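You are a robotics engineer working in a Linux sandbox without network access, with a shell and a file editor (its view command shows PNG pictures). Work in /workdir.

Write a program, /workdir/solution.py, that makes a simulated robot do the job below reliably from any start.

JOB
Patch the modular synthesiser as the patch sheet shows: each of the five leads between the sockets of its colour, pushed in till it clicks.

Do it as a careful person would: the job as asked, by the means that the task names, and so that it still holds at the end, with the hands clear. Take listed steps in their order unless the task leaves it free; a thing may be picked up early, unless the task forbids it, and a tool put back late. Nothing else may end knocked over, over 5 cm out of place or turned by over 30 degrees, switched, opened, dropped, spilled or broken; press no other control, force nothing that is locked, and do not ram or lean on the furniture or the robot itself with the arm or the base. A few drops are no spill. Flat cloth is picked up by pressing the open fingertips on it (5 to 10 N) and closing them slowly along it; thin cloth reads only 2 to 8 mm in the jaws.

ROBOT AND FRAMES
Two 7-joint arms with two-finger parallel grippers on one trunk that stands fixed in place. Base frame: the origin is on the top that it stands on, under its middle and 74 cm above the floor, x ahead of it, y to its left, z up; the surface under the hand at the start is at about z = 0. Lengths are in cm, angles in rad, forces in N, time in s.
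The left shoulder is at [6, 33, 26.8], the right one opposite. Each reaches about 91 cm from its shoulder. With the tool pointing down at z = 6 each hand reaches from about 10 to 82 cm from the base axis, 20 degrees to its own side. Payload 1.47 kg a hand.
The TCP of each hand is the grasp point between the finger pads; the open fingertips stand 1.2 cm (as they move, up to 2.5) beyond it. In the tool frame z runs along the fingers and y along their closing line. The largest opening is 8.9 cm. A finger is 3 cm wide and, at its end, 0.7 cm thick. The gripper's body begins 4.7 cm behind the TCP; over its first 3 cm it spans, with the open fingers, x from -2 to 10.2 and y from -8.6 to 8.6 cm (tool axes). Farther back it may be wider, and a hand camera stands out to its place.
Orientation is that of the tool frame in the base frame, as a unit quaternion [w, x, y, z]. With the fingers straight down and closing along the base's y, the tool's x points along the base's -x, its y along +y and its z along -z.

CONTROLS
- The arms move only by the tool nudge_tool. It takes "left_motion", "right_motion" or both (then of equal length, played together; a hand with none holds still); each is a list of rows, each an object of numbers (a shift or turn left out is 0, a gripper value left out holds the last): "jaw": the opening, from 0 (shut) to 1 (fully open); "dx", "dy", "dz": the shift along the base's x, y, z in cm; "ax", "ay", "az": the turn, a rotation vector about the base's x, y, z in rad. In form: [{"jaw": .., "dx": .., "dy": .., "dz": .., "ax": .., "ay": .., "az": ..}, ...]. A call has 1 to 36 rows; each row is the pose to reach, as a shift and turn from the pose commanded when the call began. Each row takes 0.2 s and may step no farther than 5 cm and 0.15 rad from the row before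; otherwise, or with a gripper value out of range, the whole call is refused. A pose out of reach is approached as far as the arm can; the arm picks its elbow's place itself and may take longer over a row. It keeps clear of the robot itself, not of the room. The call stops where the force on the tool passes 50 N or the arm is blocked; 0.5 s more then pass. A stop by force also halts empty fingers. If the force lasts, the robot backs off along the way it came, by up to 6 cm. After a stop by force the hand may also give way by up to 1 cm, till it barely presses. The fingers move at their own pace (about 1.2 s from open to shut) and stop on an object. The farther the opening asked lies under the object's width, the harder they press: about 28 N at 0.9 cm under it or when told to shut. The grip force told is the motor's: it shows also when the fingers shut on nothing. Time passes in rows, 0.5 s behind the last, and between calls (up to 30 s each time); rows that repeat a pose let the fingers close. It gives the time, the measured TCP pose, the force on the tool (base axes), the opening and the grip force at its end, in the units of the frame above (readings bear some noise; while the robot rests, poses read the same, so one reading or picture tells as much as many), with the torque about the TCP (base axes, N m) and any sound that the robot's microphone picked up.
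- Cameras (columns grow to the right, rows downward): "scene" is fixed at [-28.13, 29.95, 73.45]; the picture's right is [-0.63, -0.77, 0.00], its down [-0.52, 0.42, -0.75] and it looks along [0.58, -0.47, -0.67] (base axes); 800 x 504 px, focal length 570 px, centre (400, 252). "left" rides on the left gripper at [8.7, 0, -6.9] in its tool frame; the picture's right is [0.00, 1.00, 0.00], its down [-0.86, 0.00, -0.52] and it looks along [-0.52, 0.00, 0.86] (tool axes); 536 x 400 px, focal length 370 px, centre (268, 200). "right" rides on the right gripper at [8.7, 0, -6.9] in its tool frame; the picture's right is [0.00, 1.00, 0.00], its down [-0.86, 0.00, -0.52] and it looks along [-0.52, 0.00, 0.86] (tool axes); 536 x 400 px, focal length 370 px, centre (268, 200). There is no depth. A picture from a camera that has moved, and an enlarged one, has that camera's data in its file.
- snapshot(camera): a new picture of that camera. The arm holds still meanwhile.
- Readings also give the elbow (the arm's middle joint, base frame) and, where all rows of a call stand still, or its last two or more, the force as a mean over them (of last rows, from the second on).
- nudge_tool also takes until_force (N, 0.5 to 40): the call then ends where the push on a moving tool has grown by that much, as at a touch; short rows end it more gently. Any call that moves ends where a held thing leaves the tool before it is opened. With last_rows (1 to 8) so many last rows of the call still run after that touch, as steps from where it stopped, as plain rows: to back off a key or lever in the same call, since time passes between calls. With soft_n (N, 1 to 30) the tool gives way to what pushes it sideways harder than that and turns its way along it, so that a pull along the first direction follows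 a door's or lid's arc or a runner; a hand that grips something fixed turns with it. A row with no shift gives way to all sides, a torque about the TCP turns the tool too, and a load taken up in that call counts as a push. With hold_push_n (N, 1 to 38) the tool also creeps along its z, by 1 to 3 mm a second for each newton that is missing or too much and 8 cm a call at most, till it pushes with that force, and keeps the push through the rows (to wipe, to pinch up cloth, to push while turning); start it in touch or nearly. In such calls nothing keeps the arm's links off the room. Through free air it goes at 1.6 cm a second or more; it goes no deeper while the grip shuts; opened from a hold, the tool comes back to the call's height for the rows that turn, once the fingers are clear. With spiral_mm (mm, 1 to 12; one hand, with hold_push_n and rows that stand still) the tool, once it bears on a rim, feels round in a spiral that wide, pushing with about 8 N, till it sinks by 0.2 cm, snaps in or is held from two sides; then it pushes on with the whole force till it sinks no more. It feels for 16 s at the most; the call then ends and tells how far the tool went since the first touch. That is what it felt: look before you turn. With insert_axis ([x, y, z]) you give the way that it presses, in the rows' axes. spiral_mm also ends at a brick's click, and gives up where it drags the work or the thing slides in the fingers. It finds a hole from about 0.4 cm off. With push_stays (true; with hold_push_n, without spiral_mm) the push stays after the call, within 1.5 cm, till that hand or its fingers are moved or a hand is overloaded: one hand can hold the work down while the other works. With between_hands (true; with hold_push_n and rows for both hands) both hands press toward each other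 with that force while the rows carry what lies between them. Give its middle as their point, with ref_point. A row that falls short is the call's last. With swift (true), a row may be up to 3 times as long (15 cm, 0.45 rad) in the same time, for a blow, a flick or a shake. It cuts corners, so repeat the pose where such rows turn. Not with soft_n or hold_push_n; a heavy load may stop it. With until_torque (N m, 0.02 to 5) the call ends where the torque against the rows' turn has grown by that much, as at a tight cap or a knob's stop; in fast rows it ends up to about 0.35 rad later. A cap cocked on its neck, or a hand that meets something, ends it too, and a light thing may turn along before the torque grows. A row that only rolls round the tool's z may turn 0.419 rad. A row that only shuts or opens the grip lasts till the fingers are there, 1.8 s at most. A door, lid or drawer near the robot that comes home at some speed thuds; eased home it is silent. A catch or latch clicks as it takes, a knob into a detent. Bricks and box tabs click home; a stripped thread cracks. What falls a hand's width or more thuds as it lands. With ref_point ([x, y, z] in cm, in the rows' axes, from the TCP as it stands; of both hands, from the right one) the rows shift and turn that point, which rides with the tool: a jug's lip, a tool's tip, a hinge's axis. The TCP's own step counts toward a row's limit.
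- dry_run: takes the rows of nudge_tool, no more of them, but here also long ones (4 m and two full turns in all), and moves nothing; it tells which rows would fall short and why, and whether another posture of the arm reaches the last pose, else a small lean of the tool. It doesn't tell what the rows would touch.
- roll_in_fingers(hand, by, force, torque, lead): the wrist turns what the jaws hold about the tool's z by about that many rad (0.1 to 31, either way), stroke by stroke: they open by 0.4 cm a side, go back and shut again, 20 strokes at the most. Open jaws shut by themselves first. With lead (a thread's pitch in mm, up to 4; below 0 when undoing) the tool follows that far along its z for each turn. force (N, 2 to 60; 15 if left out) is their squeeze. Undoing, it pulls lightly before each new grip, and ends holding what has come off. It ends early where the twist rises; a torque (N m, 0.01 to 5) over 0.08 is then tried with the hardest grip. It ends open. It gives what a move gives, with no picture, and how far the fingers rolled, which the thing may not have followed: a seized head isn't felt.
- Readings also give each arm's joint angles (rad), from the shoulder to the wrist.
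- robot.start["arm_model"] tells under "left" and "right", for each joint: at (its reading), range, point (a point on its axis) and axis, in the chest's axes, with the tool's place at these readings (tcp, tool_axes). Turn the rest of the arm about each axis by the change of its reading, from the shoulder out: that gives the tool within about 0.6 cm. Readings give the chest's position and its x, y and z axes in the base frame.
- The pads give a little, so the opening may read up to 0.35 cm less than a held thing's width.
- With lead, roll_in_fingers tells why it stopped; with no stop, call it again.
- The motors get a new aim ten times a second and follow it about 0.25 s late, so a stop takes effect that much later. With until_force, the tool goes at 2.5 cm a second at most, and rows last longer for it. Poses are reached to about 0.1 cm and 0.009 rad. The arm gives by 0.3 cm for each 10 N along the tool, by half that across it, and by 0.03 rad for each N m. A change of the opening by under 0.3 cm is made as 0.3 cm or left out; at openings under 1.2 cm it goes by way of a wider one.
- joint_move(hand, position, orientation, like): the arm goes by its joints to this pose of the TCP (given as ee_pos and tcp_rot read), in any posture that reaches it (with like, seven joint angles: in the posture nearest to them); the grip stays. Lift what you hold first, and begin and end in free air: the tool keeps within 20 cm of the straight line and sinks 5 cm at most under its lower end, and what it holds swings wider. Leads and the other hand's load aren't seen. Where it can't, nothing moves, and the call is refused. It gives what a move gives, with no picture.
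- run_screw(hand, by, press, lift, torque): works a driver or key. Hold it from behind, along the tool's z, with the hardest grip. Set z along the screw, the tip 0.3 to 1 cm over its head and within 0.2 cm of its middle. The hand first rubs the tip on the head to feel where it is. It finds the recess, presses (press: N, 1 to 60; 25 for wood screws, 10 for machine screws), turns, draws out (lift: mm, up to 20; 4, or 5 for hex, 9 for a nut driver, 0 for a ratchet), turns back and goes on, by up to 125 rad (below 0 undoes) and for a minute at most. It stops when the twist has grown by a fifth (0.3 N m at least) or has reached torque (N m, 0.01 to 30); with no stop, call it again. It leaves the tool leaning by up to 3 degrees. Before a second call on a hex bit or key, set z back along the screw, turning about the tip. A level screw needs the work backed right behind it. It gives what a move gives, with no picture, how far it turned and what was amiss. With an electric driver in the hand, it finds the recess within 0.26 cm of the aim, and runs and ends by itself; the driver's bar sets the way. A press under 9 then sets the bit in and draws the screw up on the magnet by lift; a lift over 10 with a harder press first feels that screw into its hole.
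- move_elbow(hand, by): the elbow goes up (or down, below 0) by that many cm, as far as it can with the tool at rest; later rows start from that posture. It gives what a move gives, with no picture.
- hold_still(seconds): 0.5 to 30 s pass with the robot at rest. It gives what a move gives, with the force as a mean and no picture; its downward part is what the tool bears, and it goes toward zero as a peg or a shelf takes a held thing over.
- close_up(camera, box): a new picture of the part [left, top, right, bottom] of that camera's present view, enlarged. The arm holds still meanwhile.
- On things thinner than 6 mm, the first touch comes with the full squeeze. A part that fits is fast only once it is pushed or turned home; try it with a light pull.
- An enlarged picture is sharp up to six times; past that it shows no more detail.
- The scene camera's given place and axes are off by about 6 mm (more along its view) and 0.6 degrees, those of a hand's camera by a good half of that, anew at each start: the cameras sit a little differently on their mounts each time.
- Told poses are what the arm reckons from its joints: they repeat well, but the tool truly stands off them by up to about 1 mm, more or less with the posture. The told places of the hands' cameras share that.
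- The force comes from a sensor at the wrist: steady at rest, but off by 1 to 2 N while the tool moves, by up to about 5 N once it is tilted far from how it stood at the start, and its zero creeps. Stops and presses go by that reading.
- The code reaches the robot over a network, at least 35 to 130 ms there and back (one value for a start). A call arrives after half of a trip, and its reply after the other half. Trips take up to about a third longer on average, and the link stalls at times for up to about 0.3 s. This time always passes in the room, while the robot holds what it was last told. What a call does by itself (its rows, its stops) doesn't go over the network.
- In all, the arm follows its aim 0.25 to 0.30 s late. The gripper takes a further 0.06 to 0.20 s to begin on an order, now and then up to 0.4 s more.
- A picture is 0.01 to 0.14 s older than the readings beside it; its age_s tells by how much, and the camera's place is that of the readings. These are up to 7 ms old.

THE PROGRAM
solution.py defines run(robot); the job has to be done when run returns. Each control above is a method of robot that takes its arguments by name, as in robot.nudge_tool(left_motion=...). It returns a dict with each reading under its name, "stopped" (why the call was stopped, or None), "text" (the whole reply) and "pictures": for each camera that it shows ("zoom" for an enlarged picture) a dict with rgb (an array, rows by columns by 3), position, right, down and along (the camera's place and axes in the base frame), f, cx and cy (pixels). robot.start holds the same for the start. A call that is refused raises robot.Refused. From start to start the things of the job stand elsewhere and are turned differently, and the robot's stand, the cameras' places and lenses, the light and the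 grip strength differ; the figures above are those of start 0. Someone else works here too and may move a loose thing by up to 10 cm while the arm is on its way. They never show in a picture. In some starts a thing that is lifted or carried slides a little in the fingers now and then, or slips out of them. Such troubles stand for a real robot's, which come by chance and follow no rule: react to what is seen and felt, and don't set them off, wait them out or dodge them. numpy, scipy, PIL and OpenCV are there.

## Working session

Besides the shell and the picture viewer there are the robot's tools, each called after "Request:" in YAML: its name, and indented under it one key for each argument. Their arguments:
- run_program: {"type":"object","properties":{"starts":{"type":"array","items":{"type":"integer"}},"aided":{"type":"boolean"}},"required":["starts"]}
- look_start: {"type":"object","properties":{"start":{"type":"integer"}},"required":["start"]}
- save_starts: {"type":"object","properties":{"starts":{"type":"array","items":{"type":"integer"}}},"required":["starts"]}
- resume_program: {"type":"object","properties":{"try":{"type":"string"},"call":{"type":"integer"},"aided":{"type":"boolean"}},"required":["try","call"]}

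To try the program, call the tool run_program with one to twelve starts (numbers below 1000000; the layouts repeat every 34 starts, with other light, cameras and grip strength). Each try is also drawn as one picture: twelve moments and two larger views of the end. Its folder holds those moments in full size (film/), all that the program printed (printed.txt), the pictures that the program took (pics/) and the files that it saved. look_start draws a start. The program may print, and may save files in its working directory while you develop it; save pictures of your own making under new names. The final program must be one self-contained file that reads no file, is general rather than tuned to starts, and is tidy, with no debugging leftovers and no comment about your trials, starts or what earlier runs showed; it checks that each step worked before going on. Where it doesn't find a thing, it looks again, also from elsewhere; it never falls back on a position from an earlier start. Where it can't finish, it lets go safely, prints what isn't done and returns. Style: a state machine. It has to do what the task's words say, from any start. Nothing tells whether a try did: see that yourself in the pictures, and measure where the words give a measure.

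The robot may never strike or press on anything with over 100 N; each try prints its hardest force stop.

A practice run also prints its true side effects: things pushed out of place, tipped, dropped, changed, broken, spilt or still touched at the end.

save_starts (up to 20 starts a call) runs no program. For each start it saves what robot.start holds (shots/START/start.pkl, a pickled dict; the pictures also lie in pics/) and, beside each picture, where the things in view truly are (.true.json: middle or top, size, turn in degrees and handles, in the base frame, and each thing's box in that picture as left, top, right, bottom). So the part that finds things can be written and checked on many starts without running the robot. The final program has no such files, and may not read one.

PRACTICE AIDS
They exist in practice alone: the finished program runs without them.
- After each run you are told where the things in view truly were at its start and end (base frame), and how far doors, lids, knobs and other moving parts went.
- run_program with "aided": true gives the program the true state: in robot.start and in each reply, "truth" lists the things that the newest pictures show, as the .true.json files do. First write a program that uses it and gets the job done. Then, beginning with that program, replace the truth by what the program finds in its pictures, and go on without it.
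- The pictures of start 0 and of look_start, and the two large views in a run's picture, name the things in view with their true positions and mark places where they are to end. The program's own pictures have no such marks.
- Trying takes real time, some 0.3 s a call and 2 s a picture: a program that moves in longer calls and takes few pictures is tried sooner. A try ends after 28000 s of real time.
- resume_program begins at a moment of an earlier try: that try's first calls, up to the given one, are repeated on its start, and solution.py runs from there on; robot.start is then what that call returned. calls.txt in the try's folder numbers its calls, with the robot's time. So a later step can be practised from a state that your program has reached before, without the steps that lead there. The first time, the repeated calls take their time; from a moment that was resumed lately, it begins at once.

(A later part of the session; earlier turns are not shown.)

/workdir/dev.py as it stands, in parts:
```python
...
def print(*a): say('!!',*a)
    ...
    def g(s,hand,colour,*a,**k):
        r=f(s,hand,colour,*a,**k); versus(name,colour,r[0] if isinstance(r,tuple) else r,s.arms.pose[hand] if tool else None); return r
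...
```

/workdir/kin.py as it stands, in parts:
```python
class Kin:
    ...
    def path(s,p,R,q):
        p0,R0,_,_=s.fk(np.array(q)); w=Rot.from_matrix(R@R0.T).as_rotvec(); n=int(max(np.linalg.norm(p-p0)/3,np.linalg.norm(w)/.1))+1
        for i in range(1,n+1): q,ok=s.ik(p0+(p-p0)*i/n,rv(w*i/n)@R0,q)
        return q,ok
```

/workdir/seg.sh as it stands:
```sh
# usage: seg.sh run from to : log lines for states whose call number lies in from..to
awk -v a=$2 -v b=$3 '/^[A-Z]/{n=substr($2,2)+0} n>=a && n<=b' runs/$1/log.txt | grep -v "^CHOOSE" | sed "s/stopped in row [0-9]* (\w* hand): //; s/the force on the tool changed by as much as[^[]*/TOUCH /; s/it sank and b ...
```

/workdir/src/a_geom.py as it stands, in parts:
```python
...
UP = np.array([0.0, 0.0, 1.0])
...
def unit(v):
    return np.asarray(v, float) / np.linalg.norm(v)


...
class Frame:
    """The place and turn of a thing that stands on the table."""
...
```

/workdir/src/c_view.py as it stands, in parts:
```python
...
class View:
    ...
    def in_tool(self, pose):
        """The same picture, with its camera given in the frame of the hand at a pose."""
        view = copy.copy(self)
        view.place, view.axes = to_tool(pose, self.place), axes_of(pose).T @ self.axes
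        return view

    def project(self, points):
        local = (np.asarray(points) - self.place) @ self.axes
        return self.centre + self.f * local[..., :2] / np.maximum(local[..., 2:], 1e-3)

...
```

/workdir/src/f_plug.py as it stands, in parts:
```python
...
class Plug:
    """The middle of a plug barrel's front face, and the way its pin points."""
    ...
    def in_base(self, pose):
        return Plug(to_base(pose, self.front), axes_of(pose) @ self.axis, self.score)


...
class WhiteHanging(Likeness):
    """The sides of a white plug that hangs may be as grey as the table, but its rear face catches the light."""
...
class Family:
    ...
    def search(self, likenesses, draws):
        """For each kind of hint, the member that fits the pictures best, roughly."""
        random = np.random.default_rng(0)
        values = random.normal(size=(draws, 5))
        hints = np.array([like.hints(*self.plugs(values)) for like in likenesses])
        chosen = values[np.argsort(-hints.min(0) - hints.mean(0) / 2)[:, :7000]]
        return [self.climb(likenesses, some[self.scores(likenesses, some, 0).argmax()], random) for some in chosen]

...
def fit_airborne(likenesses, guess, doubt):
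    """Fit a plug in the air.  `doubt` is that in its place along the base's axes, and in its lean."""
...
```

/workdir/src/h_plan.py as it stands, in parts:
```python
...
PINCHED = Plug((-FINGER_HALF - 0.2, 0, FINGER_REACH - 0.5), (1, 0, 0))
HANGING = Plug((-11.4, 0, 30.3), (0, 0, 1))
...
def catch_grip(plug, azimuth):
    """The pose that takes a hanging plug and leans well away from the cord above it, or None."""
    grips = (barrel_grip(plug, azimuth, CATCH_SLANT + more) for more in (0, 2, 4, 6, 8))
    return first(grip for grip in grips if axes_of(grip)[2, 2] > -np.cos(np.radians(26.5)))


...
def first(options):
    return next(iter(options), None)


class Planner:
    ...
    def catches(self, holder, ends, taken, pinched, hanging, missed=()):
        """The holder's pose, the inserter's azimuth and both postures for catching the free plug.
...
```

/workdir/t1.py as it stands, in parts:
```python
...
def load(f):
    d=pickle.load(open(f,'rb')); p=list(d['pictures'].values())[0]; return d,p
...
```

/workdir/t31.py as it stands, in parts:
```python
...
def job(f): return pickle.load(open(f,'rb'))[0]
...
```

```bash
cd /workdir; sed -n 1,478p src/h_plan.py
```

```text
# ----------------------------------------------------------------- planning

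PIN_JAW, BARREL_JAW, CATCH_JAW, LOOK_JAW = 2.0, 2.6, 3.4, 5.0
FINGER_THICKNESS = 0.75
POCKET = (4.5, 0, -3.5, 1.6)  # a cord that gets between camera and fingers may hook on the hand
LIFT_Z, CATCH_Z = 42.0, 21.7
CATCH_SLANT, TAKE_SLANT = 24.0, 15.0
MOST_SHIFT = 4.4  # how far the synthesiser may be moved from its place
LOOP_RADIUS = 2.3  # a lead lies in a loop this far on either side of its middle line
# A lead without kinks in the holder's frame: the plug in its fingers, and the one that hangs free.
PINCHED = Plug((-FINGER_HALF - 0.2, 0, FINGER_REACH - 0.5), (1, 0, 0))
HANGING = Plug((-11.4, 0, 30.3), (0, 0, 1))


def pin_grip(plug, skew, tilt):
    """The pose that pinches a lying plug's pin, with the camera beyond its tip."""
    level = heading(azimuth_of(plug.axis))
    room = 0.2 + BARREL_RADIUS * (np.sin(np.radians(abs(skew))) + np.tan(np.radians(-tilt)))
    point = plug.front + room * level
    height = max(0.5, plug.along(PIN_LENGTH / 2)[2])
    return pose_at(np.r_[point[:2], height], azimuth_of(level) + skew, tilt,
                   ref=(-FINGER_HALF, 0, FINGER_REACH - min(0.48, height - 0.14)))


def side_grip(plug, skew, tilt):
    """The pose that takes a lying plug across its barrel."""
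    middle = plug.along(-BARREL_LENGTH / 2)
    corner = np.r_[middle[:2], max(0.15, middle[2] - 0.48)]
    return pose_at(corner, azimuth_of(plug.axis) + skew, tilt, ref=(FINGER_HALF * np.sign(tilt), 0, FINGER_REACH))


# The parts by which a lying plug is taken: their grips, their radii and the openings for them.
PARTS_TO_TAKE = {"pin": (pin_grip, PIN_RADIUS, PIN_JAW), "barrel": (side_grip, BARREL_RADIUS, BARREL_JAW)}


def table_grip(plug, part, angles, others):
    """The pose that takes a lying plug, set aside to miss other plugs, and how far the fingers still overlap them."""
    grip_of, radius, jaw = PARTS_TO_TAKE[part]
    grip = grip_of(plug, *angles)
    balls = np.concatenate([other.balls() for other in others] + [[(0, 0, 99, 0)]])
    corner = np.array([FINGER_HALF, jaw / 2 + FINGER_THICKNESS, FINGER_REACH + 1])
    options = []
    for aside in np.linspace(-1, 1, 9) * (jaw / 2 - radius - 0.2):
        pose = backed(grip, y=aside)
        gap = (box_distance(to_tool(pose, balls[:, :3]), -corner, corner) - balls[:, 3]).min()
        options.append((min(gap, 0.3) - abs(aside) / 20, pose, max(0, -gap)))
    return max(options, key=lambda option: option[0])[1:]


def barrel_grip(plug, azimuth, slant, twist=0.0, spare=0.2):
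    """The pose that takes a plug from behind, slanted so that its cord passes the hand.

    It leaves `spare` of the barrel's front free.
    """
    closing = heading(azimuth - 90)
    closing = turn(np.radians(twist) * plug.axis) @ unit(closing - (closing @ plug.axis) * plug.axis)
    outward = np.cross(closing, plug.axis)
    sin, cos = np.sin(np.radians(slant)), np.cos(np.radians(slant))
    axes = np.c_[sin * plug.axis + cos * outward, closing, cos * plug.axis - sin * outward]
    aside = 0.5 * (slant >= CATCH_SLANT)
    ends = plug.along(-(FINGER_HALF + aside) * sin - spare)
    return np.r_[ends - axes @ (-aside, 0, FINGER_REACH), angles_of(axes, azimuth)]


def between_pads(plug):
    """A plug in the tool's frame, once the fingers have centred it."""
    return Plug(plug.front * [1, 0, 1], plug.axis * [1, 0, 1])


def held_at(slant):
    plug = Plug(np.zeros(3), -UP)
    return plug.in_tool(barrel_grip(plug, 0, slant))


def slant_of(held):
    return np.degrees(np.arctan2(held.axis[0], held.axis[2]))


def upright(held, front, azimuth):
    """The pose that holds a plug upright with its barrel's front at a point."""
    return pose_at(front, azimuth, slant_of(held), ref=held.front)


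def level(held, laid, lean=52):
    """The pose that lays a held plug on the table as `laid`, as nearly as that lean of the hand allows."""
    slant, azimuth = slant_of(held), azimuth_of(laid.axis)
    tilt = slant - np.copysign(90, slant)
    steep = max(0, abs(tilt) - lean)
    return pose_at(laid.front + steep / 70 * UP, azimuth + 180 * (slant < 0), tilt - np.copysign(steep, tilt),
                   ref=held.front)


def lowest_corner(pose):
    """The height of the fingertips."""
    return to_base(pose, [(x, 0, FINGER_REACH) for x in (-FINGER_HALF, FINGER_HALF)])[:, 2].min()


def backed(pose, x=0.0, y=0.0, z=0.0):
    """A pose shifted along the tool's own axes."""
    return np.r_[to_base(pose, (x, y, z)), pose[3:]]


def hanging_cord(hanging, pose):
    """Points of the lead that hangs from a hand."""
    arch = np.array([(-5, 0, 2.5), (-8, 0, 4), (-10.5, 0, 7), (-12, 0, 10)])
    return to_base(pose, np.r_[arch, np.linspace(arch[-1], hanging.along(PIN_LENGTH), 8)])


def catch_grip(plug, azimuth):
    """The pose that takes a hanging plug and leans well away from the cord above it, or None."""
    grips = (barrel_grip(plug, azimuth, CATCH_SLANT + more) for more in (0, 2, 4, 6, 8))
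    return first(grip for grip in grips if axes_of(grip)[2, 2] > -np.cos(np.radians(26.5)))


def take_grip(plug, angles, offer):
    """The pose that takes a plug from the other hand and keeps clear of that hand's fingers, or None."""
    grips = (barrel_grip(plug, *angles, spare) for spare in (0.2, 0.45, 0.7))
    radii = HAND_BALLS[:, 3]
    return first(grip for grip in grips
                 if ball_distance(hand_balls(grip, BARREL_JAW), radii, hand_balls(offer, 0.4), radii) > 0.55)


def lead_line(plugs):
    """Points along the middle of the loop that a lead's cord makes behind its plugs."""
    if not plugs or np.linalg.norm(plugs[0].front - plugs[-1].front) > 7 or plugs[0].axis @ plugs[-1].axis < 0.8:
        return NO_CORD
    return np.mean([plug.along(-np.arange(3, 14.1, 0.5)[:, None]) for plug in plugs], 0) * (1, 1, 0)


def snag_risk(synth, lines):
    """How likely the synthesiser is to hold leads fast: by a foot in or on a loop, and a little by covering it."""
    risk = 0
    for line in lines:
        gap = np.linalg.norm(synth.to_base(FEET)[:, None] - line, axis=-1).min() - LOOP_RADIUS
        risk += np.interp(gap, (0.5, 2.2, 3.5), (1, 0.06, 0)) + 0.025 * max(0, LOOP_RADIUS - case_gap(synth, line))
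    return risk


def table_approach(grip, back):
    """The poses from which a lying plug is looked at, and the grip itself."""
    ahead = 11 * np.tan(np.radians(max(0, grip[4]))) - back
    return [shifted(grip, 12 * UP + ahead * heading(grip[3])), shifted(grip, 5.5 * UP), grip]


def catch_approach(grip):
    """The poses from which a hanging plug is looked at, and the grip itself."""
    ahead = heading(grip[3])
    return [shifted(backed(grip, y=y), 3 * ahead + 8 * UP) for y in (-4.5, 4.5)] \
        + [shifted(grip, 3.5 * ahead + 1.5 * UP), grip]


def take_approach(grip):
    """The way to a plug in the other hand: two of its poses are for looking."""
    return [backed(grip, y=y, z=z) for y, z in ((-3, -9), (-3, -4.5), (3, -4.5), (0, -3.5), (0, 0))]


def cheek_approach(place, azimuth, tilt):
    """The way down to a pinch of one of the synthesiser's cheeks."""
    return [pose_at(place + height * UP, azimuth, tilt, ref=(FINGER_HALF * np.sign(tilt), 0, FINGER_REACH))
            for height in (13, 0.8, 0)]


def first(options):
    return next(iter(options), None)


class Planner:
    """Chooses poses that the arms reach and that keep clear of things."""

    def __init__(self, arms, room):
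        self.arms, self.room = arms, room
        self.tried = []  # the sockets that a hand has gone to, with its azimuths

    def socket(self, index, height=0.0):
        return self.room.synth.to_base(SOCKETS[index], PANEL_Z + height)

    def spot(self, socket):
        """The bare place before a socket at which a pin feels for the panel."""
        return self.room.synth.to_base(SOCKETS[socket] - (1.4, 0), PANEL_Z)

    # Plugs on the table.

    def seizing(self, hand, grip, jaw):
        """The postures in which a hand begins and ends its way to a grip on the table, or None."""
        ways = (table_approach(grip, back) for back in (4, 0))
        return first(postures for above, *down in ways
                     for postures in self.arms.stances(hand, above, self.arms.home, down, jaw))

    def seizures(self, plugs, holders, others, failed):
        """Grips on a lead's lying plugs, best first.

        Each is the pose, the hand, whether it can lift the lead at once, the plug, its part and the angles.
        """
        grips = [("pin", (skew, tilt)) for skew in (0, 9, -9, 16, -16) for tilt in (0, -8)] \
            + [("pin", (skew, tilt)) for skew in (0, 9, -9) for tilt in (-25, -38)] \
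            + [("barrel", (skew, tilt)) for skew in (0, 12, -12, 180, 192, 168) for tilt in (0, -25, -38, -52, 25, 37)]
        options = []
        for hand, plug, (part, (skew, tilt)) in itertools.product(HANDS, plugs, grips):
            if part == "pin" and plug.neighbours:
                continue
            grip, overlap = table_grip(plug, part, (skew, tilt), [other for other in others if other is not plug])
            direct = hand in holders and part == "pin" and tilt >= -8
            cost = abs(skew) / 10 - tilt / 6 if direct \
                else 4 + (part == "pin") + abs(wrap(2 * skew)) / 25 + abs(tilt) / 30 + (skew > 90) / 2
            cost += abs(plug.front[1] - 33 * SIDE[hand]) / 40 + 15 * overlap
            cost += 2.5 * sum(np.linalg.norm(plug.front - place) < 1 for which, place in failed if which == part)
            options.append((cost, grip, hand, direct, plug, part, (skew, tilt)))
        return [option[1:] for option in sorted(options, key=lambda option: option[0])]

    def seizure(self, grips, line):
        """The first of these grips that is in reach and draws the lead well out, with its first posture, or None."""
        short = {}
        for grip, hand, direct, plug, part, angles in grips:
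            postures = (hand, plug) not in short and self.seizing(hand, grip, PARTS_TO_TAKE[part][2])
            if postures:
                way = hand, direct, plug, part, angles, postures[0]
                q = {**self.arms.home, hand: postures[1]}
                short[hand, plug] = self.drawing_out(hand, plug.in_tool(grip), line, grip, q)[1], way
                if short[hand, plug][0] < 7:
                    return way
        return min(short.values(), key=lambda option: option[0], default=(0, None))[1]

    def pinchable(self, plug, holders, probes):
        """Whether one of some hands could pinch a lying plug's pin at each of some skews and shifts."""
        return any(all(self.seizing(hand, shifted(pin_grip(plug, skew, 0), (*shift, 0)), PIN_JAW)
                       for skew, *shift in probes) for hand in holders)

    def places(self, near, holders, others, spin, trail, apart):
        """Places near a plug, best first, where it could lie so that a holder can pinch its pin.

        It is turned by `spin` at most, has room for `trail` of its cord, and lies at least `apart` from other leads.
        """
        cords = np.array([p.along(-d) for p in others for d in range(-1, 18, 2)] + [(0, 0, 99)])
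        bases = np.array([(6, 33, 0), (6, -33, 0), (0, 0, 0)])
        options = []
        for x, aside, turned in itertools.product(range(16, 32, 3), range(-3 * trail, 3 * trail + 1, 3),
                                                  range(-spin, spin + 1, 25)):
            laid = Plug((x, near.front[1] + aside, BARREL_RADIUS + 0.1), heading(azimuth_of(near.axis) + turned))
            line = laid.along(np.arange(3, -trail - 1, -3)[:, None])
            if np.abs(line[:, 1]).max() < 58 and case_gap(self.room.synth, line) > 3.5 \
                    and self.room.furniture_distance(line).min() > 2 \
                    and ball_distance(line, np.zeros(len(line)), bases, 9) > 0:
                gap = ball_distance(line[:3], np.zeros(3), cords, 0)
                cost = np.linalg.norm(laid.front - near.front) / trail + abs(turned) / spin + 1.5 * max(0, 4.5 - gap)
                if gap >= apart:
                    options.append((cost, len(options), laid, False))
        options = sorted(options)[:600]
        while options:
            cost, number, laid, put_off = heapq.heappop(options)
            if put_off or self.pinchable(laid, holders, ((8, -1, 1), (-8, -1, -1))):
                # A plug turns as it is let go, so places with room for that come first.
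                if put_off or self.pinchable(laid, holders, ((14, 1.2, 1), (-14, 1.2, -1))):
                    yield laid
                else:
                    heapq.heappush(options, (cost + 4, number, laid, True))

    def clearing(self, hand, held, holders, others):
        """Steps that move a plug, just taken from the table, to such a place.  Gives None if there is none."""
        here = self.arms.pose[hand]
        for laid in self.places(held.in_base(here), holders, others, 50, 9, 2.8):
            down = level(held, laid)
            down[3] = here[3] + wrap(down[3] - here[3])
            for height in (3.0, 8.0):
                steps = [shifted(here, height * UP), shifted(down, height * UP), down]
                if self.arms.can_follow(hand, steps + [shifted(down, 12 * UP)], spare=ROOMY):
                    return steps
        return None

    def laying(self, hand, held, holders, others):
        """The posture from which a lead that hangs from a hand is laid out on the table, and the steps."""
        near = Plug((22, self.room.synth.origin[1] + 26 * SIDE[hand], 0), (0, -SIDE[hand], 0))
        for takers in (holders, HANDS):
            for laid in self.places(near, takers, others, 175, 21, 0):
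                for down in (level(held, laid, lean) for lean in (52, 37, 22)):
                    steps = [shifted(down, 20 * UP - 9 * laid.axis), shifted(down, 3 * UP), down]
                    above = np.r_[steps[0][:2], LIFT_Z, down[3], 0, 0]
                    for start, _ in self.arms.stances(hand, above, self.arms.home, steps + [shifted(down, 12 * UP)]):
                        return start, steps
        raise Trouble("there is no place to lay the lead down")

    def drawing_out(self, hand, held, line, here, q):
        """The poses that draw a lead along the table from under the case, where it would jam if it were lifted.

        They come back above its place, as high as is in reach.  Also gives how much farther they had better go.
        """
        synth, front = self.room.synth, held.in_base(here).front
        depth = LOOP_RADIUS + 0.5 - case_gap(synth, line)
        wanted = 21 + 2 * depth  # from the loop's far end
        if depth < 0 or np.linalg.norm(front - line[-1]) > wanted - 3:
            return [], 0
        options = []
        for distance, off, share in itertools.product((20, 16, 12, 8, 6, 4), range(-90, 91, 15), (0, 0.5, 1)):
            azimuth = azimuth_of(front - line[-1]) + off
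            goal = front + distance * heading(azimuth)
            askew = wrap(azimuth - azimuth_of(held.in_base(here).axis))
            far = pose_at(goal + 1.2 * UP, here[3] + share * askew, *here[4:], ref=held.front)
            short = max(0, wanted - np.linalg.norm(goal - line[-1]))
            if case_gap(synth, goal[None]) > case_gap(synth, front[None]) - 2:
                options.append((short + abs(askew) * (1.1 - share) / 25 + distance / 10, short, far))
        for _, short, far in sorted(options, key=lambda option: option[0]):
            poses = [shifted(here, 1.2 * UP), far]
            drawn = self.arms.trace([{hand: pose} for pose in poses], q, {hand: 0.4}, ROOMY)
            for early, rise in ((20, 20), (9, 20), (4, 20), (0, 20), (9, 14), (4, 14), (0, 14), (4, 9), (4, 4)):
                back = [shifted(far, early * UP), shifted(here, (1.2 + rise) * UP)]
                if drawn and self.arms.trace([{hand: pose} for pose in back], drawn, {hand: 0.4}, ROOMY):
                    return poses + back, short
        return [], wanted - np.linalg.norm(front - line[-1])

    def lift(self, hand):
        """The poses by which a hand draws a lead up."""
        here, shoulder = self.arms.pose[hand], self.arms.chain[hand].shoulder
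        bearing = azimuth_of(here[:3] - shoulder)
        places = sorted(itertools.product((22, 18, 26, 30), here[1] + np.arange(-36, 37, 6)),
                        key=lambda p: abs(p[0] - 22) + abs(p[1] - here[1]))
        vias = [], [shifted(here, 6 * heading(bearing) + 10 * UP)], [shifted(here, 8 * heading(bearing))]
        for spare, via, place, share in itertools.product((ROOMY, TIGHT), vias, places, (0, 1)):
            swing = wrap(azimuth_of(place - shoulder[:2]) - bearing)
            poses = via + [np.r_[place, LIFT_Z, here[3] + share * swing, 0, 0]]
            if self.arms.can_follow(hand, poses, spare=spare):
                return poses
        raise Trouble("there is no way to lift the lead")

    def berths(self, home, lines):
        """Places near `home` where the synthesiser is much less likely to hold a lead fast, best first."""
        options = []
        for distance, azimuth in itertools.product((2.6, MOST_SHIFT), range(0, 360, 30)):
            berth = Frame(*(home + distance * heading(azimuth))[:2], self.room.synth.yaw)
            gain = snag_risk(self.room.synth, lines) - snag_risk(berth, lines)
            if gain > 0.3 and self.room.sheet_distance(berth.to_base(1.3 * FEET, 5)).min() > 1:
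                options.append((abs(berth.origin[0] - home[0]) / 25 + distance / 100 - gain, berth.origin))
        return [place for _, place in sorted(options, key=lambda option: option[0])]

    def shifting(self, goal, plugs):
        """How both hands can move the synthesiser to a place: for each its posture and its way down, or None."""
        synth, shift = self.room.synth, goal - self.room.synth.origin
        barrels = np.array([plug.along(-d) for plug in plugs for d in (0, BARREL_LENGTH)]).reshape(-1, 3)
        if case_gap(synth, barrels - shift) < 0.6:
            return None
        q, plan = dict(self.arms.home), {}
        for (hand, side), tilt, turned in itertools.product(SIDE.items(), (0, 7, 13, 19), (0, 180)):
            poses = cheek_approach(synth.to_base((0, side * CHEEK_Y), PANEL_Z), synth.yaw + turned,
                                   -tilt if turned else tilt)
            then = poses[1:] + [shifted(pose, shift) for pose in poses[::-1]]
            stance = hand not in plan and first(self.arms.stances(hand, poses[0], q, then, BARREL_JAW))
            if stance:
                q[hand], plan[hand] = stance[0], (stance[0], poses)
        return plan if len(plan) == 2 else None

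    # Plugs in the hands.

    def azimuths(self, socket, held, mate, taken):
        """Azimuths for pushing a plug home, best first, with its cord leading toward `mate`."""
        ideal = azimuth_of(self.socket(socket) - mate)
        cords = np.array([self.socket(i, h) for i in taken for h in (1, 3, 5, 7, 9)]).reshape(-1, 3)
        radii = np.r_[HAND_BALLS[:, 3], POCKET[3]]
        options = []
        for off in (0, 20, -20, 40, -40, 55, -55, 70, -70):
            pose = upright(held, self.socket(socket), ideal + off)
            balls = np.vstack([hand_balls(pose, BARREL_JAW), to_base(pose, POCKET[:3])])
            gaps = np.linalg.norm(balls[:, None] - cords, axis=-1) - radii[:, None] - 0.6
            crowding = np.maximum(0, 1.5 - gaps.min(0)).reshape(-1, 5).max(1).sum()
            repeats = sum(i == socket and abs(wrap(azimuth - ideal - off)) < 10 for i, azimuth in self.tried)
            options.append((abs(off) / 60 + crowding + repeats / 2, ideal + off))
        return [azimuth for _, azimuth in sorted(options)]

    def descent(self, socket, held, azimuth, heights):
        """The poses down to the panel and into a socket, and those that leave it again.

        A second try comes in from the side, in case the first one has pressed a cord down.
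        """
        aside = 4 * heading(azimuth) * any(i == socket for i, _ in self.tried)
        fronts = [self.socket(socket, height) + aside for height in heights] \
            + [self.spot(socket) + PIN_LENGTH * UP, self.socket(socket)]
        poses = [upright(held, front, azimuth) for front in fronts]
        return poses + retreat(poses[-1])

    def carries(self, holder, socket, held, taken, q, spare=TIGHT):
        """Steps of both hands to the first socket, and the postures after them."""
        inserter, side = OTHER[holder], SIDE[holder]
        jaws = {holder: 0.4, inserter: BARREL_JAW}
        for azimuth in self.azimuths(socket, held, self.socket(socket) + (0, side, 0), taken):
            poses = self.descent(socket, held, azimuth, (18, 8))
            if not self.arms.trace([{inserter: pose} for pose in poses], {inserter: q[inserter]}, jaws, spare):
                continue
            for tilt, toward in itertools.product((0, 25), 90 * side + np.array([0, 20, -20, 40, -40])):
                escort = np.r_[self.socket(socket, 28.5 - tilt / 6) + 11.5 * heading(toward), toward, tilt, 0]
                steps = [{inserter: pose, holder: shifted(escort, lift * UP)}
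                         for pose, lift in zip(poses, (14, 4, 0, 0, 0, 0))]
                last = abs(wrap(toward - azimuth - 180)) <= 72 and self.arms.trace(steps, q, jaws, spare)
                if last:
                    yield steps, last
                    break

    def catches(self, holder, ends, taken, pinched, hanging, missed=()):
        """The holder's pose, the inserter's azimuth and both postures for catching the free plug.

        All that follows has to be in reach.  `missed` holds the bearings from the holder that have failed.
        """
        arms, inserter, side = self.arms, OTHER[holder], SIDE[holder]
        best = np.clip(self.room.synth.origin[1] + 12 * side, -14, 22)
        escorts = (np.r_[self.socket(ends[0], 25) + 11.5 * heading(toward), toward, 25, 0]
                   for toward in side * np.array([90, 70, 50]))
        posture = first(q for escort in escorts for q, _ in arms.stances(holder, escort, {}))
        if posture is None or not first(self.takes(holder, ends, taken, pinched, {holder: posture})):
            return
        options = []
        for aside, ahead, turned, bearing in itertools.product((0, -6, 6, -12, 12, -20, 20), (0, 4), (0, -25, 25, -45, 45),
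                                                               (0, 25, -25, 55, -55, 80, -80, 105, -105)):
            hang = pose_at((22 + ahead, best + side * aside, CATCH_Z), side * (90 + turned), ref=hanging.front)
            azimuth = hang[3] + 180 + side * bearing
            grip = catch_grip(hanging.in_base(hang), azimuth)
            cost = abs(aside) / 6 + ahead / 2 + (abs(turned) + abs(turned + bearing) + abs(bearing) / 2) / 50
            cost += 6 * sum(abs(wrap(azimuth - hang[3] - other)) < 45 for other in missed)
            if grip is not None and (missed or hanging is not HANGING or cost < 4 and abs(bearing) < 30):
                options.append((cost, hang, azimuth, grip))
        for _, hang, azimuth, grip in sorted(options, key=lambda option: option[0]):
            look, *then = catch_approach(grip)
            holding = first(arms.stances(holder, hang, arms.home))
            catching = holding and first(arms.stances(inserter, look, {holder: holding[0]}, then, CATCH_JAW))
            if catching:
                q = {holder: holding[0], inserter: catching[1]}
                carry = first(self.carries(holder, ends[0], hanging.in_base(hang).in_tool(grip), taken, q, ROOMY))
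                if carry and first(self.takes(holder, ends, taken, pinched, carry[1])):
                    yield hang, azimuth, {holder: holding[0], inserter: catching[0]}

    def holders(self, ends_for, taken):
        """The hands that could hold a lead while the other one plugs it in."""
        return [hand for hand in HANDS if first(self.catches(hand, ends_for(hand), taken, PINCHED, HANGING))]

    def takes(self, holder, ends, taken, pinched, q):
        """Ways to hand the second plug over: the holder's pose, the grip's angles, the inserter's posture."""
        arms, inserter, side = self.arms, OTHER[holder], SIDE[holder]
        for (twist, slack), (away, ahead), off in itertools.product(((0, 0.15), (35, 0.15), (-35, 0.15), (0, 0)),
                                                                    ((10, 0), (5, 0), (10, 6)), (0, 20, -20, 40, -40)):
            azimuth = 90 * side + off
            place = self.socket(ends[0], 19) + away * heading(azimuth) + (ahead, 0, 0)
            offer = pose_at(place, azimuth, 30, ref=pinched.front)
            offering = arms.trace([{holder: offer}], q, {holder: 0.4}, ROOMY)
            if not offering or not arms.trace([{holder: backed(offer, x=3, z=-3)}], offering):
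                continue
            grip = take_grip(pinched.in_base(offer), (azimuth, TAKE_SLANT, twist), offer)
            if grip is None:
                continue
            start, *then = take_approach(grip)
            for begin, end in arms.stances(inserter, start, offering, then, CATCH_JAW):
                alone = {**arms.home, inserter: end}
                if (not slack or arms.chain[inserter].slack(end) > slack and arms.gap(alone, True) > 0.3) \
                        and self.second(inserter, ends, held_at(TAKE_SLANT), taken, alone, ROOMY):
                    yield offer, (azimuth, TAKE_SLANT, twist), begin

    def descents(self, ends, held, taken):
        """The ways down to the second socket, best first."""
        return [self.descent(ends[1], held, azimuth, (13, 7))
                for azimuth in self.azimuths(ends[1], held, self.socket(ends[0]), {*taken, ends[0]})]

    def second(self, inserter, ends, held, taken, q, spare=TIGHT):
        """The best of them that the arm can follow from a posture, or None."""
        return first(poses for poses in self.descents(ends, held, taken)
                     if self.arms.trace([{inserter: pose} for pose in poses], q, {inserter: BARREL_JAW}, spare))

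    def detour(self, inserter, ends, held, taken):
        """One of them that is begun from above the first socket, or that is left less far, or None."""
        turned = self.arms.pose[inserter][3]
        for end, poses in itertools.product((None, -1), self.descents(ends, held, taken)):
            vias = [[upright(held, self.socket(ends[0], 17) + (ahead, 0, 0), azimuth)]
                    for ahead in (0, 6) for azimuth in (poses[0][3], turned)]
            for via in [[]] + vias:
                if self.arms.can_follow(inserter, via + poses[:end], BARREL_JAW):
                    return via + poses
        return None


def retreat(pose):
    """The poses by which open fingers leave a plug that stands upright."""
    ahead = heading(pose[3])
    return [shifted(pose, 2.5 * ahead + 4 * UP), shifted(pose, 2.5 * ahead + 18 * UP)]
```

```bash
cd /workdir; grep -n "^def \|^class " src/f_plug.py; sed -n '/^class Family/,/^def search_lying/p' src/f_plug.py | head -75; sed -n '/^def fit_airborne/,/^def /p' src/f_plug.py; sed -n '/^class WhiteHanging/,/^def /p' src/f_plug.py; sed -n '/def leave/,/def feel/p' src/b_motion.py
```

```text
10:class Plug:
33:def colour_cast(views):
40:def ink_of(view, colour, scale):
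57:def outline():
84:def outline_pixels(view, fronts, axes):
105:class Likeness:
162:class WhiteHanging(Likeness):
188:class Family:
255:def lying_family(guess, doubt):
261:def fit_airborne(likenesses, guess, doubt):
270:def fit_held(like, held, pose, tip_level):
291:def fit_standing(like, mouth):
303:def fit_lying(like, guess):
309:def search_lying(view, colour, level=0.0):
333:def distinct(plugs, apart):
343:def facing(like, plug):
356:def tangles(view, plugs, known):
class Family:
    """The plugs near a guess.  `spread` holds the doubt in its place as three vectors, `leans` that in its axis as two."""

    def __init__(self, guess, spread, leans):
        self.guess, self.spread, self.leans = guess, np.asarray(spread), np.asarray(leans)

    def plugs(self, values):
        axes = self.guess.axis + values[:, 3:] @ self.leans
        axes /= np.linalg.norm(axes, axis=1, keepdims=True)
        return self.guess.along(-BARREL_LENGTH / 2) + values[:, :3] @ self.spread + BARREL_LENGTH / 2 * axes, axes

    def plug(self, values, score=0.0):
        return Plug(*(a[0] for a in self.plugs(values[None])), score)

    def scores(self, likenesses, values, level):
        fronts, axes = self.plugs(values)
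        return np.mean([like(fronts, axes, level) for like in likenesses], 0) - 0.004 * (values ** 2).sum(1)

    def search(self, likenesses, draws):
        """For each kind of hint, the member that fits the pictures best, roughly."""
        random = np.random.default_rng(0)
        values = random.normal(size=(draws, 5))
        hints = np.array([like.hints(*self.plugs(values)) for like in likenesses])
        chosen = values[np.argsort(-hints.min(0) - hints.mean(0) / 2)[:, :7000]]
        return [self.climb(likenesses, some[self.scores(likenesses, some, 0).argmax()], random) for some in chosen]

    def climb(self, likenesses, best, random):
        """The best member near one, in ever sharper pictures."""
        size = np.r_[np.minimum(1, 0.3 / np.linalg.norm(self.spread, axis=1)),
                     np.minimum(1, 0.15 / np.linalg.norm(self.leans, axis=1))]
        shape = np.diag(size)
        for level in (0, 0, 0, 1, 1, 1, 1, 2, 2, 2, 2):
            values = best + random.normal(size=(200, 5)) @ shape
            top = values[np.argsort(-self.scores(likenesses, values, level))[:25]]
            shape = np.linalg.cholesky((top - best).T @ (top - best) / 25 + np.diag(0.04 * size) ** 2).T
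            best = top.mean(0)
        return best

    def polish(self, likenesses, values):
        """Draw a member onto the pictures' edges.  Gives it, and how much of its outline lies on them."""
        def misses(values):
            fronts, axes = self.plugs(values[None])
            return np.concatenate([((outline_pixels(like.view, fronts, axes)[0][0] - pixels) * outward).sum(1) / like.scale
                                   for like, (pixels, outward, _) in zip(likenesses, edges)])

        for reach in (0.1, 0.07, 0.05, 0.04, 0.04):
            edges = [like.edges(self.plug(values), reach) for like in likenesses]
            strengths = np.concatenate([weights for _, _, weights in edges])
            slopes = np.array([misses(values + 0.01 * step) - misses(values) for step in np.eye(5)]).T / 0.01
            miss, change = misses(values), np.zeros(5)
            for _ in range(5):
                weights = strengths / (1 + ((miss + slopes @ change) / (0.35 * reach)) ** 2) ** 2 / 0.03 ** 2
                change = -np.linalg.solve(slopes.T * weights @ slopes + np.eye(5), slopes.T * weights @ miss + values)
            values = values + change
        support = (strengths / (1 + (misses(values) / 0.015) ** 2)).sum() - 0.15 * values @ values
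        return values, support / len(strengths)

    def fit(self, likenesses, draws, starts=()):
        """The member that fits the pictures best.  The polishing also sets out from the guess and from `starts`."""
        plugs = []
        for rough in self.search(likenesses, draws):
            values, support = max((self.polish(likenesses, rough + change) for change in (0, -rough, *starts)),
                                  key=lambda fit: fit[1])
            plugs.append(self.plug(values, self.scores(likenesses, values[None], 2)[0] / 2 + support))
        return max(plugs, key=lambda plug: plug.score)


def lying_family(guess, doubt):
    """The plugs that lie about level near a guess."""
    across = np.cross(UP, guess.axis)
    return Family(guess, [doubt * guess.axis, doubt * across, 0.07 * UP], [0.25 * across, 0.04 * UP])


def fit_airborne(likenesses, guess, doubt):
    """Fit a plug in the air.  `doubt` is that in its place along the base's axes, and in its lean."""
def fit_airborne(likenesses, guess, doubt):
    """Fit a plug in the air.  `doubt` is that in its place along the base's axes, and in its lean."""
    across = unit(np.cross(guess.axis, (1, 0, 0)))
    *spread, lean = doubt
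    family = Family(guess, np.diag(spread), np.radians(lean) * np.array([across, np.cross(guess.axis, across)]))
    draws = min(200000, int(400 + 300 * np.prod(spread) * lean ** 2))
    return family.fit(likenesses, draws, 6 / lean * np.r_[np.eye(5)[3:], -np.eye(5)[3:]])


def fit_held(like, held, pose, tip_level):
class WhiteHanging(Likeness):
    """The sides of a white plug that hangs may be as grey as the table, but its rear face catches the light."""

    def __init__(self, view, near):
        super().__init__(view, "white", near, 0.6)
        self.lights = [layers[..., 1:].mean(-1) for layers in self.layers]

    def shoulders(self, fronts, axes, level):
        """How much lighter the rear faces of many plugs are than their barrels and guards."""
        side = np.cross(axes, self.view.place - fronts)
        side /= np.linalg.norm(side, axis=1, keepdims=True)
        angles = np.radians([-64, -32, 0, 32, 64])[:, None, None]
        outward = np.cos(angles) * np.cross(side, axes) + np.sin(angles) * side
        rears = fronts - BARREL_LENGTH * axes
        face, barrel, guard = (self.view.sample(rears + along * axes + radius * outward, self.lights[level])
                               for along, radius in ((0.02, 0.5), (0.6, BARREL_RADIUS), (-0.45, 0.32)))
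        gains = np.clip((face - np.maximum(barrel, guard)) / (0.1, 0.16, 0.2)[level], -1, 1)
        return 0.7 * gains.mean(0) + 0.3 * gains.min(0)

    def hints(self, fronts, axes):
        return super().hints(fronts, axes) + [self.shoulders(fronts, axes, 0)]

    def __call__(self, fronts, axes, level):
        return super().__call__(fronts, axes, level) + 0.3 * np.maximum(self.shoulders(fronts, axes, level), 0)


class Family:
    """The plugs near a guess.  `spread` holds the doubt in its place as three vectors, `leans` that in its axis as two."""

    def __init__(self, guess, spread, leans):
        self.guess, self.spread, self.leans = guess, np.asarray(spread), np.asarray(leans)

    def plugs(self, values):
        axes = self.guess.axis + values[:, 3:] @ self.leans
        axes /= np.linalg.norm(axes, axis=1, keepdims=True)
        return self.guess.along(-BARREL_LENGTH / 2) + values[:, :3] @ self.spread + BARREL_LENGTH / 2 * axes, axes

    def plug(self, values, score=0.0):
        return Plug(*(a[0] for a in self.plugs(values[None])), score)

    def scores(self, likenesses, values, level):
        fronts, axes = self.plugs(values)
        return np.mean([like(fronts, axes, level) for like in likenesses], 0) - 0.004 * (values ** 2).sum(1)

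    def search(self, likenesses, draws):
        """For each kind of hint, the member that fits the pictures best, roughly."""
        random = np.random.default_rng(0)
        values = random.normal(size=(draws, 5))
        hints = np.array([like.hints(*self.plugs(values)) for like in likenesses])
        chosen = values[np.argsort(-hints.min(0) - hints.mean(0) / 2)[:, :7000]]
        return [self.climb(likenesses, some[self.scores(likenesses, some, 0).argmax()], random) for some in chosen]

    def climb(self, likenesses, best, random):
        """The best member near one, in ever sharper pictures."""
        size = np.r_[np.minimum(1, 0.3 / np.linalg.norm(self.spread, axis=1)),
                     np.minimum(1, 0.15 / np.linalg.norm(self.leans, axis=1))]
        shape = np.diag(size)
        for level in (0, 0, 0, 1, 1, 1, 1, 2, 2, 2, 2):
            values = best + random.normal(size=(200, 5)) @ shape
            top = values[np.argsort(-self.scores(likenesses, values, level))[:25]]
            shape = np.linalg.cholesky((top - best).T @ (top - best) / 25 + np.diag(0.04 * size) ** 2).T
            best = top.mean(0)
        return best

    def polish(self, likenesses, values):
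        """Draw a member onto the pictures' edges.  Gives it, and how much of its outline lies on them."""
        def misses(values):
            fronts, axes = self.plugs(values[None])
            return np.concatenate([((outline_pixels(like.view, fronts, axes)[0][0] - pixels) * outward).sum(1) / like.scale
                                   for like, (pixels, outward, _) in zip(likenesses, edges)])

        for reach in (0.1, 0.07, 0.05, 0.04, 0.04):
            edges = [like.edges(self.plug(values), reach) for like in likenesses]
            strengths = np.concatenate([weights for _, _, weights in edges])
            slopes = np.array([misses(values + 0.01 * step) - misses(values) for step in np.eye(5)]).T / 0.01
            miss, change = misses(values), np.zeros(5)
            for _ in range(5):
                weights = strengths / (1 + ((miss + slopes @ change) / (0.35 * reach)) ** 2) ** 2 / 0.03 ** 2
                change = -np.linalg.solve(slopes.T * weights @ slopes + np.eye(5), slopes.T * weights @ miss + values)
            values = values + change
        support = (strengths / (1 + (misses(values) / 0.015) ** 2)).sum() - 0.15 * values @ values
        return values, support / len(strengths)

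    def fit(self, likenesses, draws, starts=()):
        """The member that fits the pictures best.  The polishing also sets out from the guess and from `starts`."""
        plugs = []
        for rough in self.search(likenesses, draws):
            values, support = max((self.polish(likenesses, rough + change) for change in (0, -rough, *starts)),
                                  key=lambda fit: fit[1])
            plugs.append(self.plug(values, self.scores(likenesses, values[None], 2)[0] / 2 + support))
        return max(plugs, key=lambda plug: plug.score)


def lying_family(guess, doubt):
    def leave(self, hand, poses):
        """Go through poses that lead away from the work, as far as the arm gets."""
        for pose in poses:
            here = self.pose[hand]
            reachable = (here + (pose - here) * share for share in (1, 0.7, 0.4, 0.2))
            goal = next((p for p in reachable if self.can_follow(hand, [p])), None)
            if goal is not None:
                self.move({hand: goal}, step=1.5, attempts=0)


def row_count(start, goal, step, angle):
    change = goal - start
    spin = np.hypot(change[3], change[4]) + abs(change[5])
    return max(1, int(np.ceil(max(np.linalg.norm(change[:3]) / step, spin / angle))))
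```

```bash
cd /workdir; cat > t95.py <<'E'
from t31 import *
D='runs/039_start138/'
j=job(D+'job774.pk')
vs=[load(glob.glob(D+'v%03d_*'%n)[0]) for n in (782,784,787,789,792,794)]
def tri(px):
    def res(p): return np.concatenate([v.project(p)-np.array(q)*np.array(v.rgb.shape[1::-1])/(480,358) for v,q in zip(vs,px)])
    return least_squares(res,j.hanging.in_base(vs[0].d['pose']['right']).front).x
f=tri([(308,236),(326,237)]); r=tri([(355,243),(341,243)])
hp=vs[0].d['pose']['right']; e=HANGING.in_base(hp)
print('true',f,unit(f-r),np.linalg.norm(f-r),'expected',e.front,hp)
for k,doubt in ((2,(3.2,3.2,1.5,20)),(4,(3.2,3.2,2,22)),(4,(3.5,3.5,2,28))):
    t=time.time(); g=Plug(e.front+3*UP,e.axis)
    L=[WhiteHanging(v,g.front) for v in vs[k:k+2]]
    p=fit_airborne(L,g,doubt); print(doubt,p.front,p.axis,round(p.score,2),round(time.time()-t,1))
h=Plug(f,unit(f-r)).in_tool(hp); print(h.front,h.axis)
t=time.time(); pl=first(j.plan.catches('right',j.ends,j.seated,j.pinched,h,[])); print(pl and (pl[0],pl[1]),time.time()-t)
if pl: print(catch_grip(h.in_base(pl[0]),pl[1]))
E
timeout 200 python t95.py
```

```text
Traceback (most recent call last):
  File "/workdir/t95.py", line 3, in <module>
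    j=job(D+'job774.pk')
  File "/workdir/t31.py", line 6, in job
    def job(f): return pickle.load(open(f,'rb'))[0]
                                   ~~~~^^^^^^^^
FileNotFoundError: [Errno 2] No such file or directory: 'runs/039_start138/job774.pk'
```

```bash
cd /workdir; python - <<'E'
import glob,re,collections
c=collections.Counter(); n=collections.Counter()
for f in glob.glob('runs/03[89]*/log.txt'):
    snap=False;k=0
    for l in open(f):
        if l[0].isupper(): snap=False;k=0
        if 'snap' in l: snap=True
        m=re.search(r'standing \S+ \[\s*\S+\s+\S+\s+(\S+?)\s*\]',l)
        if m and snap: c[round(float(m.group(1))/0.03)*0.03,k]+=1; k+=1
for k in sorted(c): print('%.2f'%k[0],k[1],c[k],end=' | ')
E
echo; bash seg.sh 039_start138 636 680 150; awk 'length>120{print FILENAME": "FNR": "$0}' src/*.py; grep -n "def call" -A28 src/b_motion.py
```

```text
4.68 0 4 | 4.71 0 12 | 4.74 0 56 | 4.77 0 59 | 4.77 1 3 | 4.80 0 33 | 4.83 0 19 | 4.86 0 12 | 4.89 0 10 | 4.92 0 1 | 4.92 2 1 | 4.95 0 3 | 5.01 0 2 | 5.01 1 1 | 
INSERT_FIRST #640 t=1256 blue right 
   #645 TOUCH 'left', [16.69, 18.48, 9.43], [-0.2, 0.0, 0.7], 1.24)] d-0.15
   #647 held_plug 0.92 [-0.29  0.07  3.66] [0.4  0.   0.91] 
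   #649 TOUCH 'left', [18.33, 18.72, 8.56], [0.0, -0.4, 1.0], 1.24)] d0.88
   #651 standing 0.92 [16.71 18.07  5.32] [-0. -0. -1.] 
   #656 the held thing left the tool; the commanded p 'left', [17.52, 18.35, 8.45], [-0.5, 0.5, 1.1], 1.24)] d0.94
   PRESS az20 0.86[-2 1 6|-3 -6] 0.91[-2 2 7|-5 -13] 0.94[-0 0 1|-4 -16]
!! INSERT_FIRST: the held thing left the tool; the commanded pose is now the measured one
RECOVER #657 t=1285 blue right 
INSERT_FIRST #660 t=1288 blue right 
!! INSERT_FIRST: there is no way to the socket
RECOVER #661 t=1288 blue right 
INSERT_FIRST #664 t=1291 blue right 
!! INSERT_FIRST: there is no way to the socket
RECOVER #665 t=1291 blue right 
CATCH #673 t=1303 blue right 
   #682 plug_in_air 0.94 [23.41 -6.93 22.17] [-0.05 -0.01 -1.  ] 
   #684 plug_in_air 0.93 [23.38 -6.89 22.21] [-0.07  0.01 -1.  ] 
src/b_motion.py: 10: # What is kept to spare, in cm from things and in rad from the joints' limits: in planning ahead, and in the move itself.
src/f_plug.py: 189:     """The plugs near a guess.  `spread` holds the doubt in its place as three vectors, `leans` that in its axis as two."""
src/f_plug.py: 230:             return np.concatenate([((outline_pixels(like.view, fronts, axes)[0][0] - pixels) * outward).sum(1) / like.scale
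src/h_plan.py: 409:         for aside, ahead, turned, bearing in itertools.product((0, -6, 6, -12, 12, -20, 20), (0, 4), (0, -25, 25, -45, 45),
116:    def call(self, control, **arguments):
117-        try:
118-            reply = getattr(self.robot, control)(**arguments)
119-        except self.robot.Refused as refusal:
120-            raise Trouble(f"{control} was refused: {refusal}")
121-        if "left_ee_pos" in reply:
122-            self._read(reply)
123-        self.sounds.update(re.findall(r"\w+", " ".join(re.findall(r"heard:(.*)", reply["text"]))))
124-        return reply
125-
126-    # Foreseeing moves.
127-
128-    def gap(self, q, working=False, openings=None, moving=HANDS):
129-        """The least gap of the moving arms to the room, themselves and the other arm."""
130-        openings = {**self.width, **(openings or {})}
131-        balls = {h: self.chain[h].balls(q[h], openings[h]) for h in q}
132-        gaps = []
133-        for hand, b in balls.items():
134-            if hand in moving:
135-                gaps.append(self.room.clearance(b, working))
136-                gaps.append(ball_distance(b[FOREHAND], RADII[FOREHAND], b[TRUNK], RADII[TRUNK]) - 1.2)
137-        if len(balls) == 2:
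138-            keep = slice(0, -8) if working else slice(None)
139-            left, right = balls["left"], balls["right"]
140-            gaps.append(ball_distance(left[keep], RADII[keep], right, RADII))
141-            gaps.append(ball_distance(left, RADII, right[keep], RADII[keep]))
142-            gaps.append(ball_distance(left[ARM], RADII[ARM], right[ARM], RADII[ARM]) - 1.5)
143-            for a, b in ((left, right), (right, left)):  # the robot keeps this much from its upper arms
144-                gaps.append(ball_distance(a[FOREHAND], RADII[FOREHAND], b[TRUNK], RADII[TRUNK]) - 6.4)
```

```bash
cd /workdir; ls runs/039_start138 | grep job; ls runs/039_start141 | grep job | head -3; ls runs/038_start102 | grep job | head -3; sed -n '70,$p' dev.py | cut -c1-200; ls -la runs/039_start138/*.pk*| awk '{print $5,$9}' | tail -3
```

```text
job000.pk
job000.pk
job000.pk
job508.pk
job533.pk
    z=dict(s.force); say('   CARRY',shift,{h:s.pose[h].round(1) for h in HANDS})
    _D['trace']=lambda r,k:say('     ',*[(s.pose[h][:3],s.force[h]-z[h]) for h in HANDS])
    try: _carry(s,shift)
    finally: _D['trace']=None
Arms.press=press; Arms.carry=carry
LEADS=None
_missing=Job.missing; _free=Job.free; _choose=Job.choose
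def free(s):
    s.firsts=getattr(s,'firsts',[c for c,l in s.loops.items() if case_gap(s.room.synth,l)<2.8]); say('   snag',s.firsts,{c:round(snag_risk(s.room.synth,[l]),2) for c,l in s.loops.items()}); return _fr
_do=Planner.drawing_out
def do(s,hand,held,line,here,q):
    r,sh=_do(s,hand,held,line,here,q)
    if len(line) and case_gap(s.room.synth,line)<2.8 and q is s.arms.q: say('   DRAW under %.1f short %.0f'%(case_gap(s.room.synth,line),sh),r and ((r[2]-r[0]).round()[:4],(r[3]-r[0]).round()[2]))
    return r,sh
Planner.drawing_out=do
def missing(s):
    m=_missing(s); return sorted(m,key=lambda c:c not in getattr(s,'firsts',[])) if LEADS else m
def choose(s): return State.DONE if LEADS and len(s.seated)>=2*LEADS else _choose(s)
Job.free=free; Job.missing=missing; Job.choose=choose
def run(robot):
    _D['log']=open('log.txt','w'); t0=_D['t0']=time.time()
    try:
        if RESUME:
            j,_D['n']=pickle.load(open(RESUME,'rb')); j.arms.robot=robot; j.arms._read(robot.start)
        else: j=Job(robot)
        _D['job']=j; steps=0; tr0=j.troubles
        while j.state is not State.DONE and steps!=STOP_AFTER and j.troubles-tr0<=MAXTROUBLE:
            j.arms.robot=None; pickle.dump((j,_D['n']),open('job%03d.pk'%_D['n'],'wb')); j.arms.robot=robot
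            was=j.state; say('%s #%d t=%.0f real=%.0f'%(was.name,_D['n'],_D['t'],time.time()-t0),j.colour,j.holder,j.target[1:3] if was in(State.PICK,State.CLEAR) else '')
            j.step(); steps+=1
            if was in(State.SURVEY,State.SEARCH) and j.room.synth: say('  ',j.room.synth.origin,j.room.synth.yaw,j.piles,{c:[(p.front[:2].round().tolist(),*p.neighbours) for p in l] for c,l in j.lying
            if SCENES and was not in(State.CHOOSE,State.SURVEY): j.arms.call('snapshot',camera='scene')
        say('END',len(j.seated),j.seated,_D['t'],time.time()-t0); _print('END',len(j.seated),'troubles',j.troubles)
    except Exception: say(traceback.format_exc()[-900:]); _print('EXC')
644259 runs/039_start138/v913_catch_white.pkl
644259 runs/039_start138/v915_catch_white.pkl
644258 runs/039_start138/v936_pick_white.pkl
```

```bash
cd /workdir; python - <<'E'
s=open('t95.py').read()
s=s.replace("j=job(D+'job774.pk')","j=job(D+'job000.pk')")
s=s.replace("def tri(px):","""j.room.synth=Frame(*vs[0].d['synth']); j.room.sheet=job('runs/038_start104/'+sorted(os.path.basename(f) for f in glob.glob('runs/038_start104/job*.pk'))[-1]).room.sheet; j.room.cord_height=20.
j.hanging=HANGING; j.pinched=PINCHED; j.ends=[9,10]; j.seated={i:'x' for i in (0,1,2,7,4,8,3,6)}
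def tri(px):""")
open('t95.py','w').write(s)
E
timeout 300 python t95.py
```

```text
true [24.8  -9.02 23.92] [-0.26 -0.76 -0.6 ] 2.8379400087473345 expected [21.94 -6.03 21.7 ] [ 21.99 -17.43  52.   629.84  -0.     0.16]
(3.2, 3.2, 1.5, 20) [ 19.74 -10.47  27.76] [-0.32  0.03 -0.95] 0.41 3.7
(3.2, 3.2, 2, 22) [25.25 -9.29 24.09] [ 0.05 -0.78 -0.63] 0.37 2.9
(3.5, 3.5, 2, 28) [ 18.35 -15.9   25.97] [ 0.31  0.05 -0.95] 0.38 2.9
[-8.42 -2.87 28.08] [0.76 0.25 0.6 ]
(array([ 19.13, -20.46,  49.78, -90.  ,   0.  ,   0.  ]), np.float64(90.0)) 0.8645980358123779
[ 22.79  -8.74  22.41 111.77  73.86 -34.45]
```

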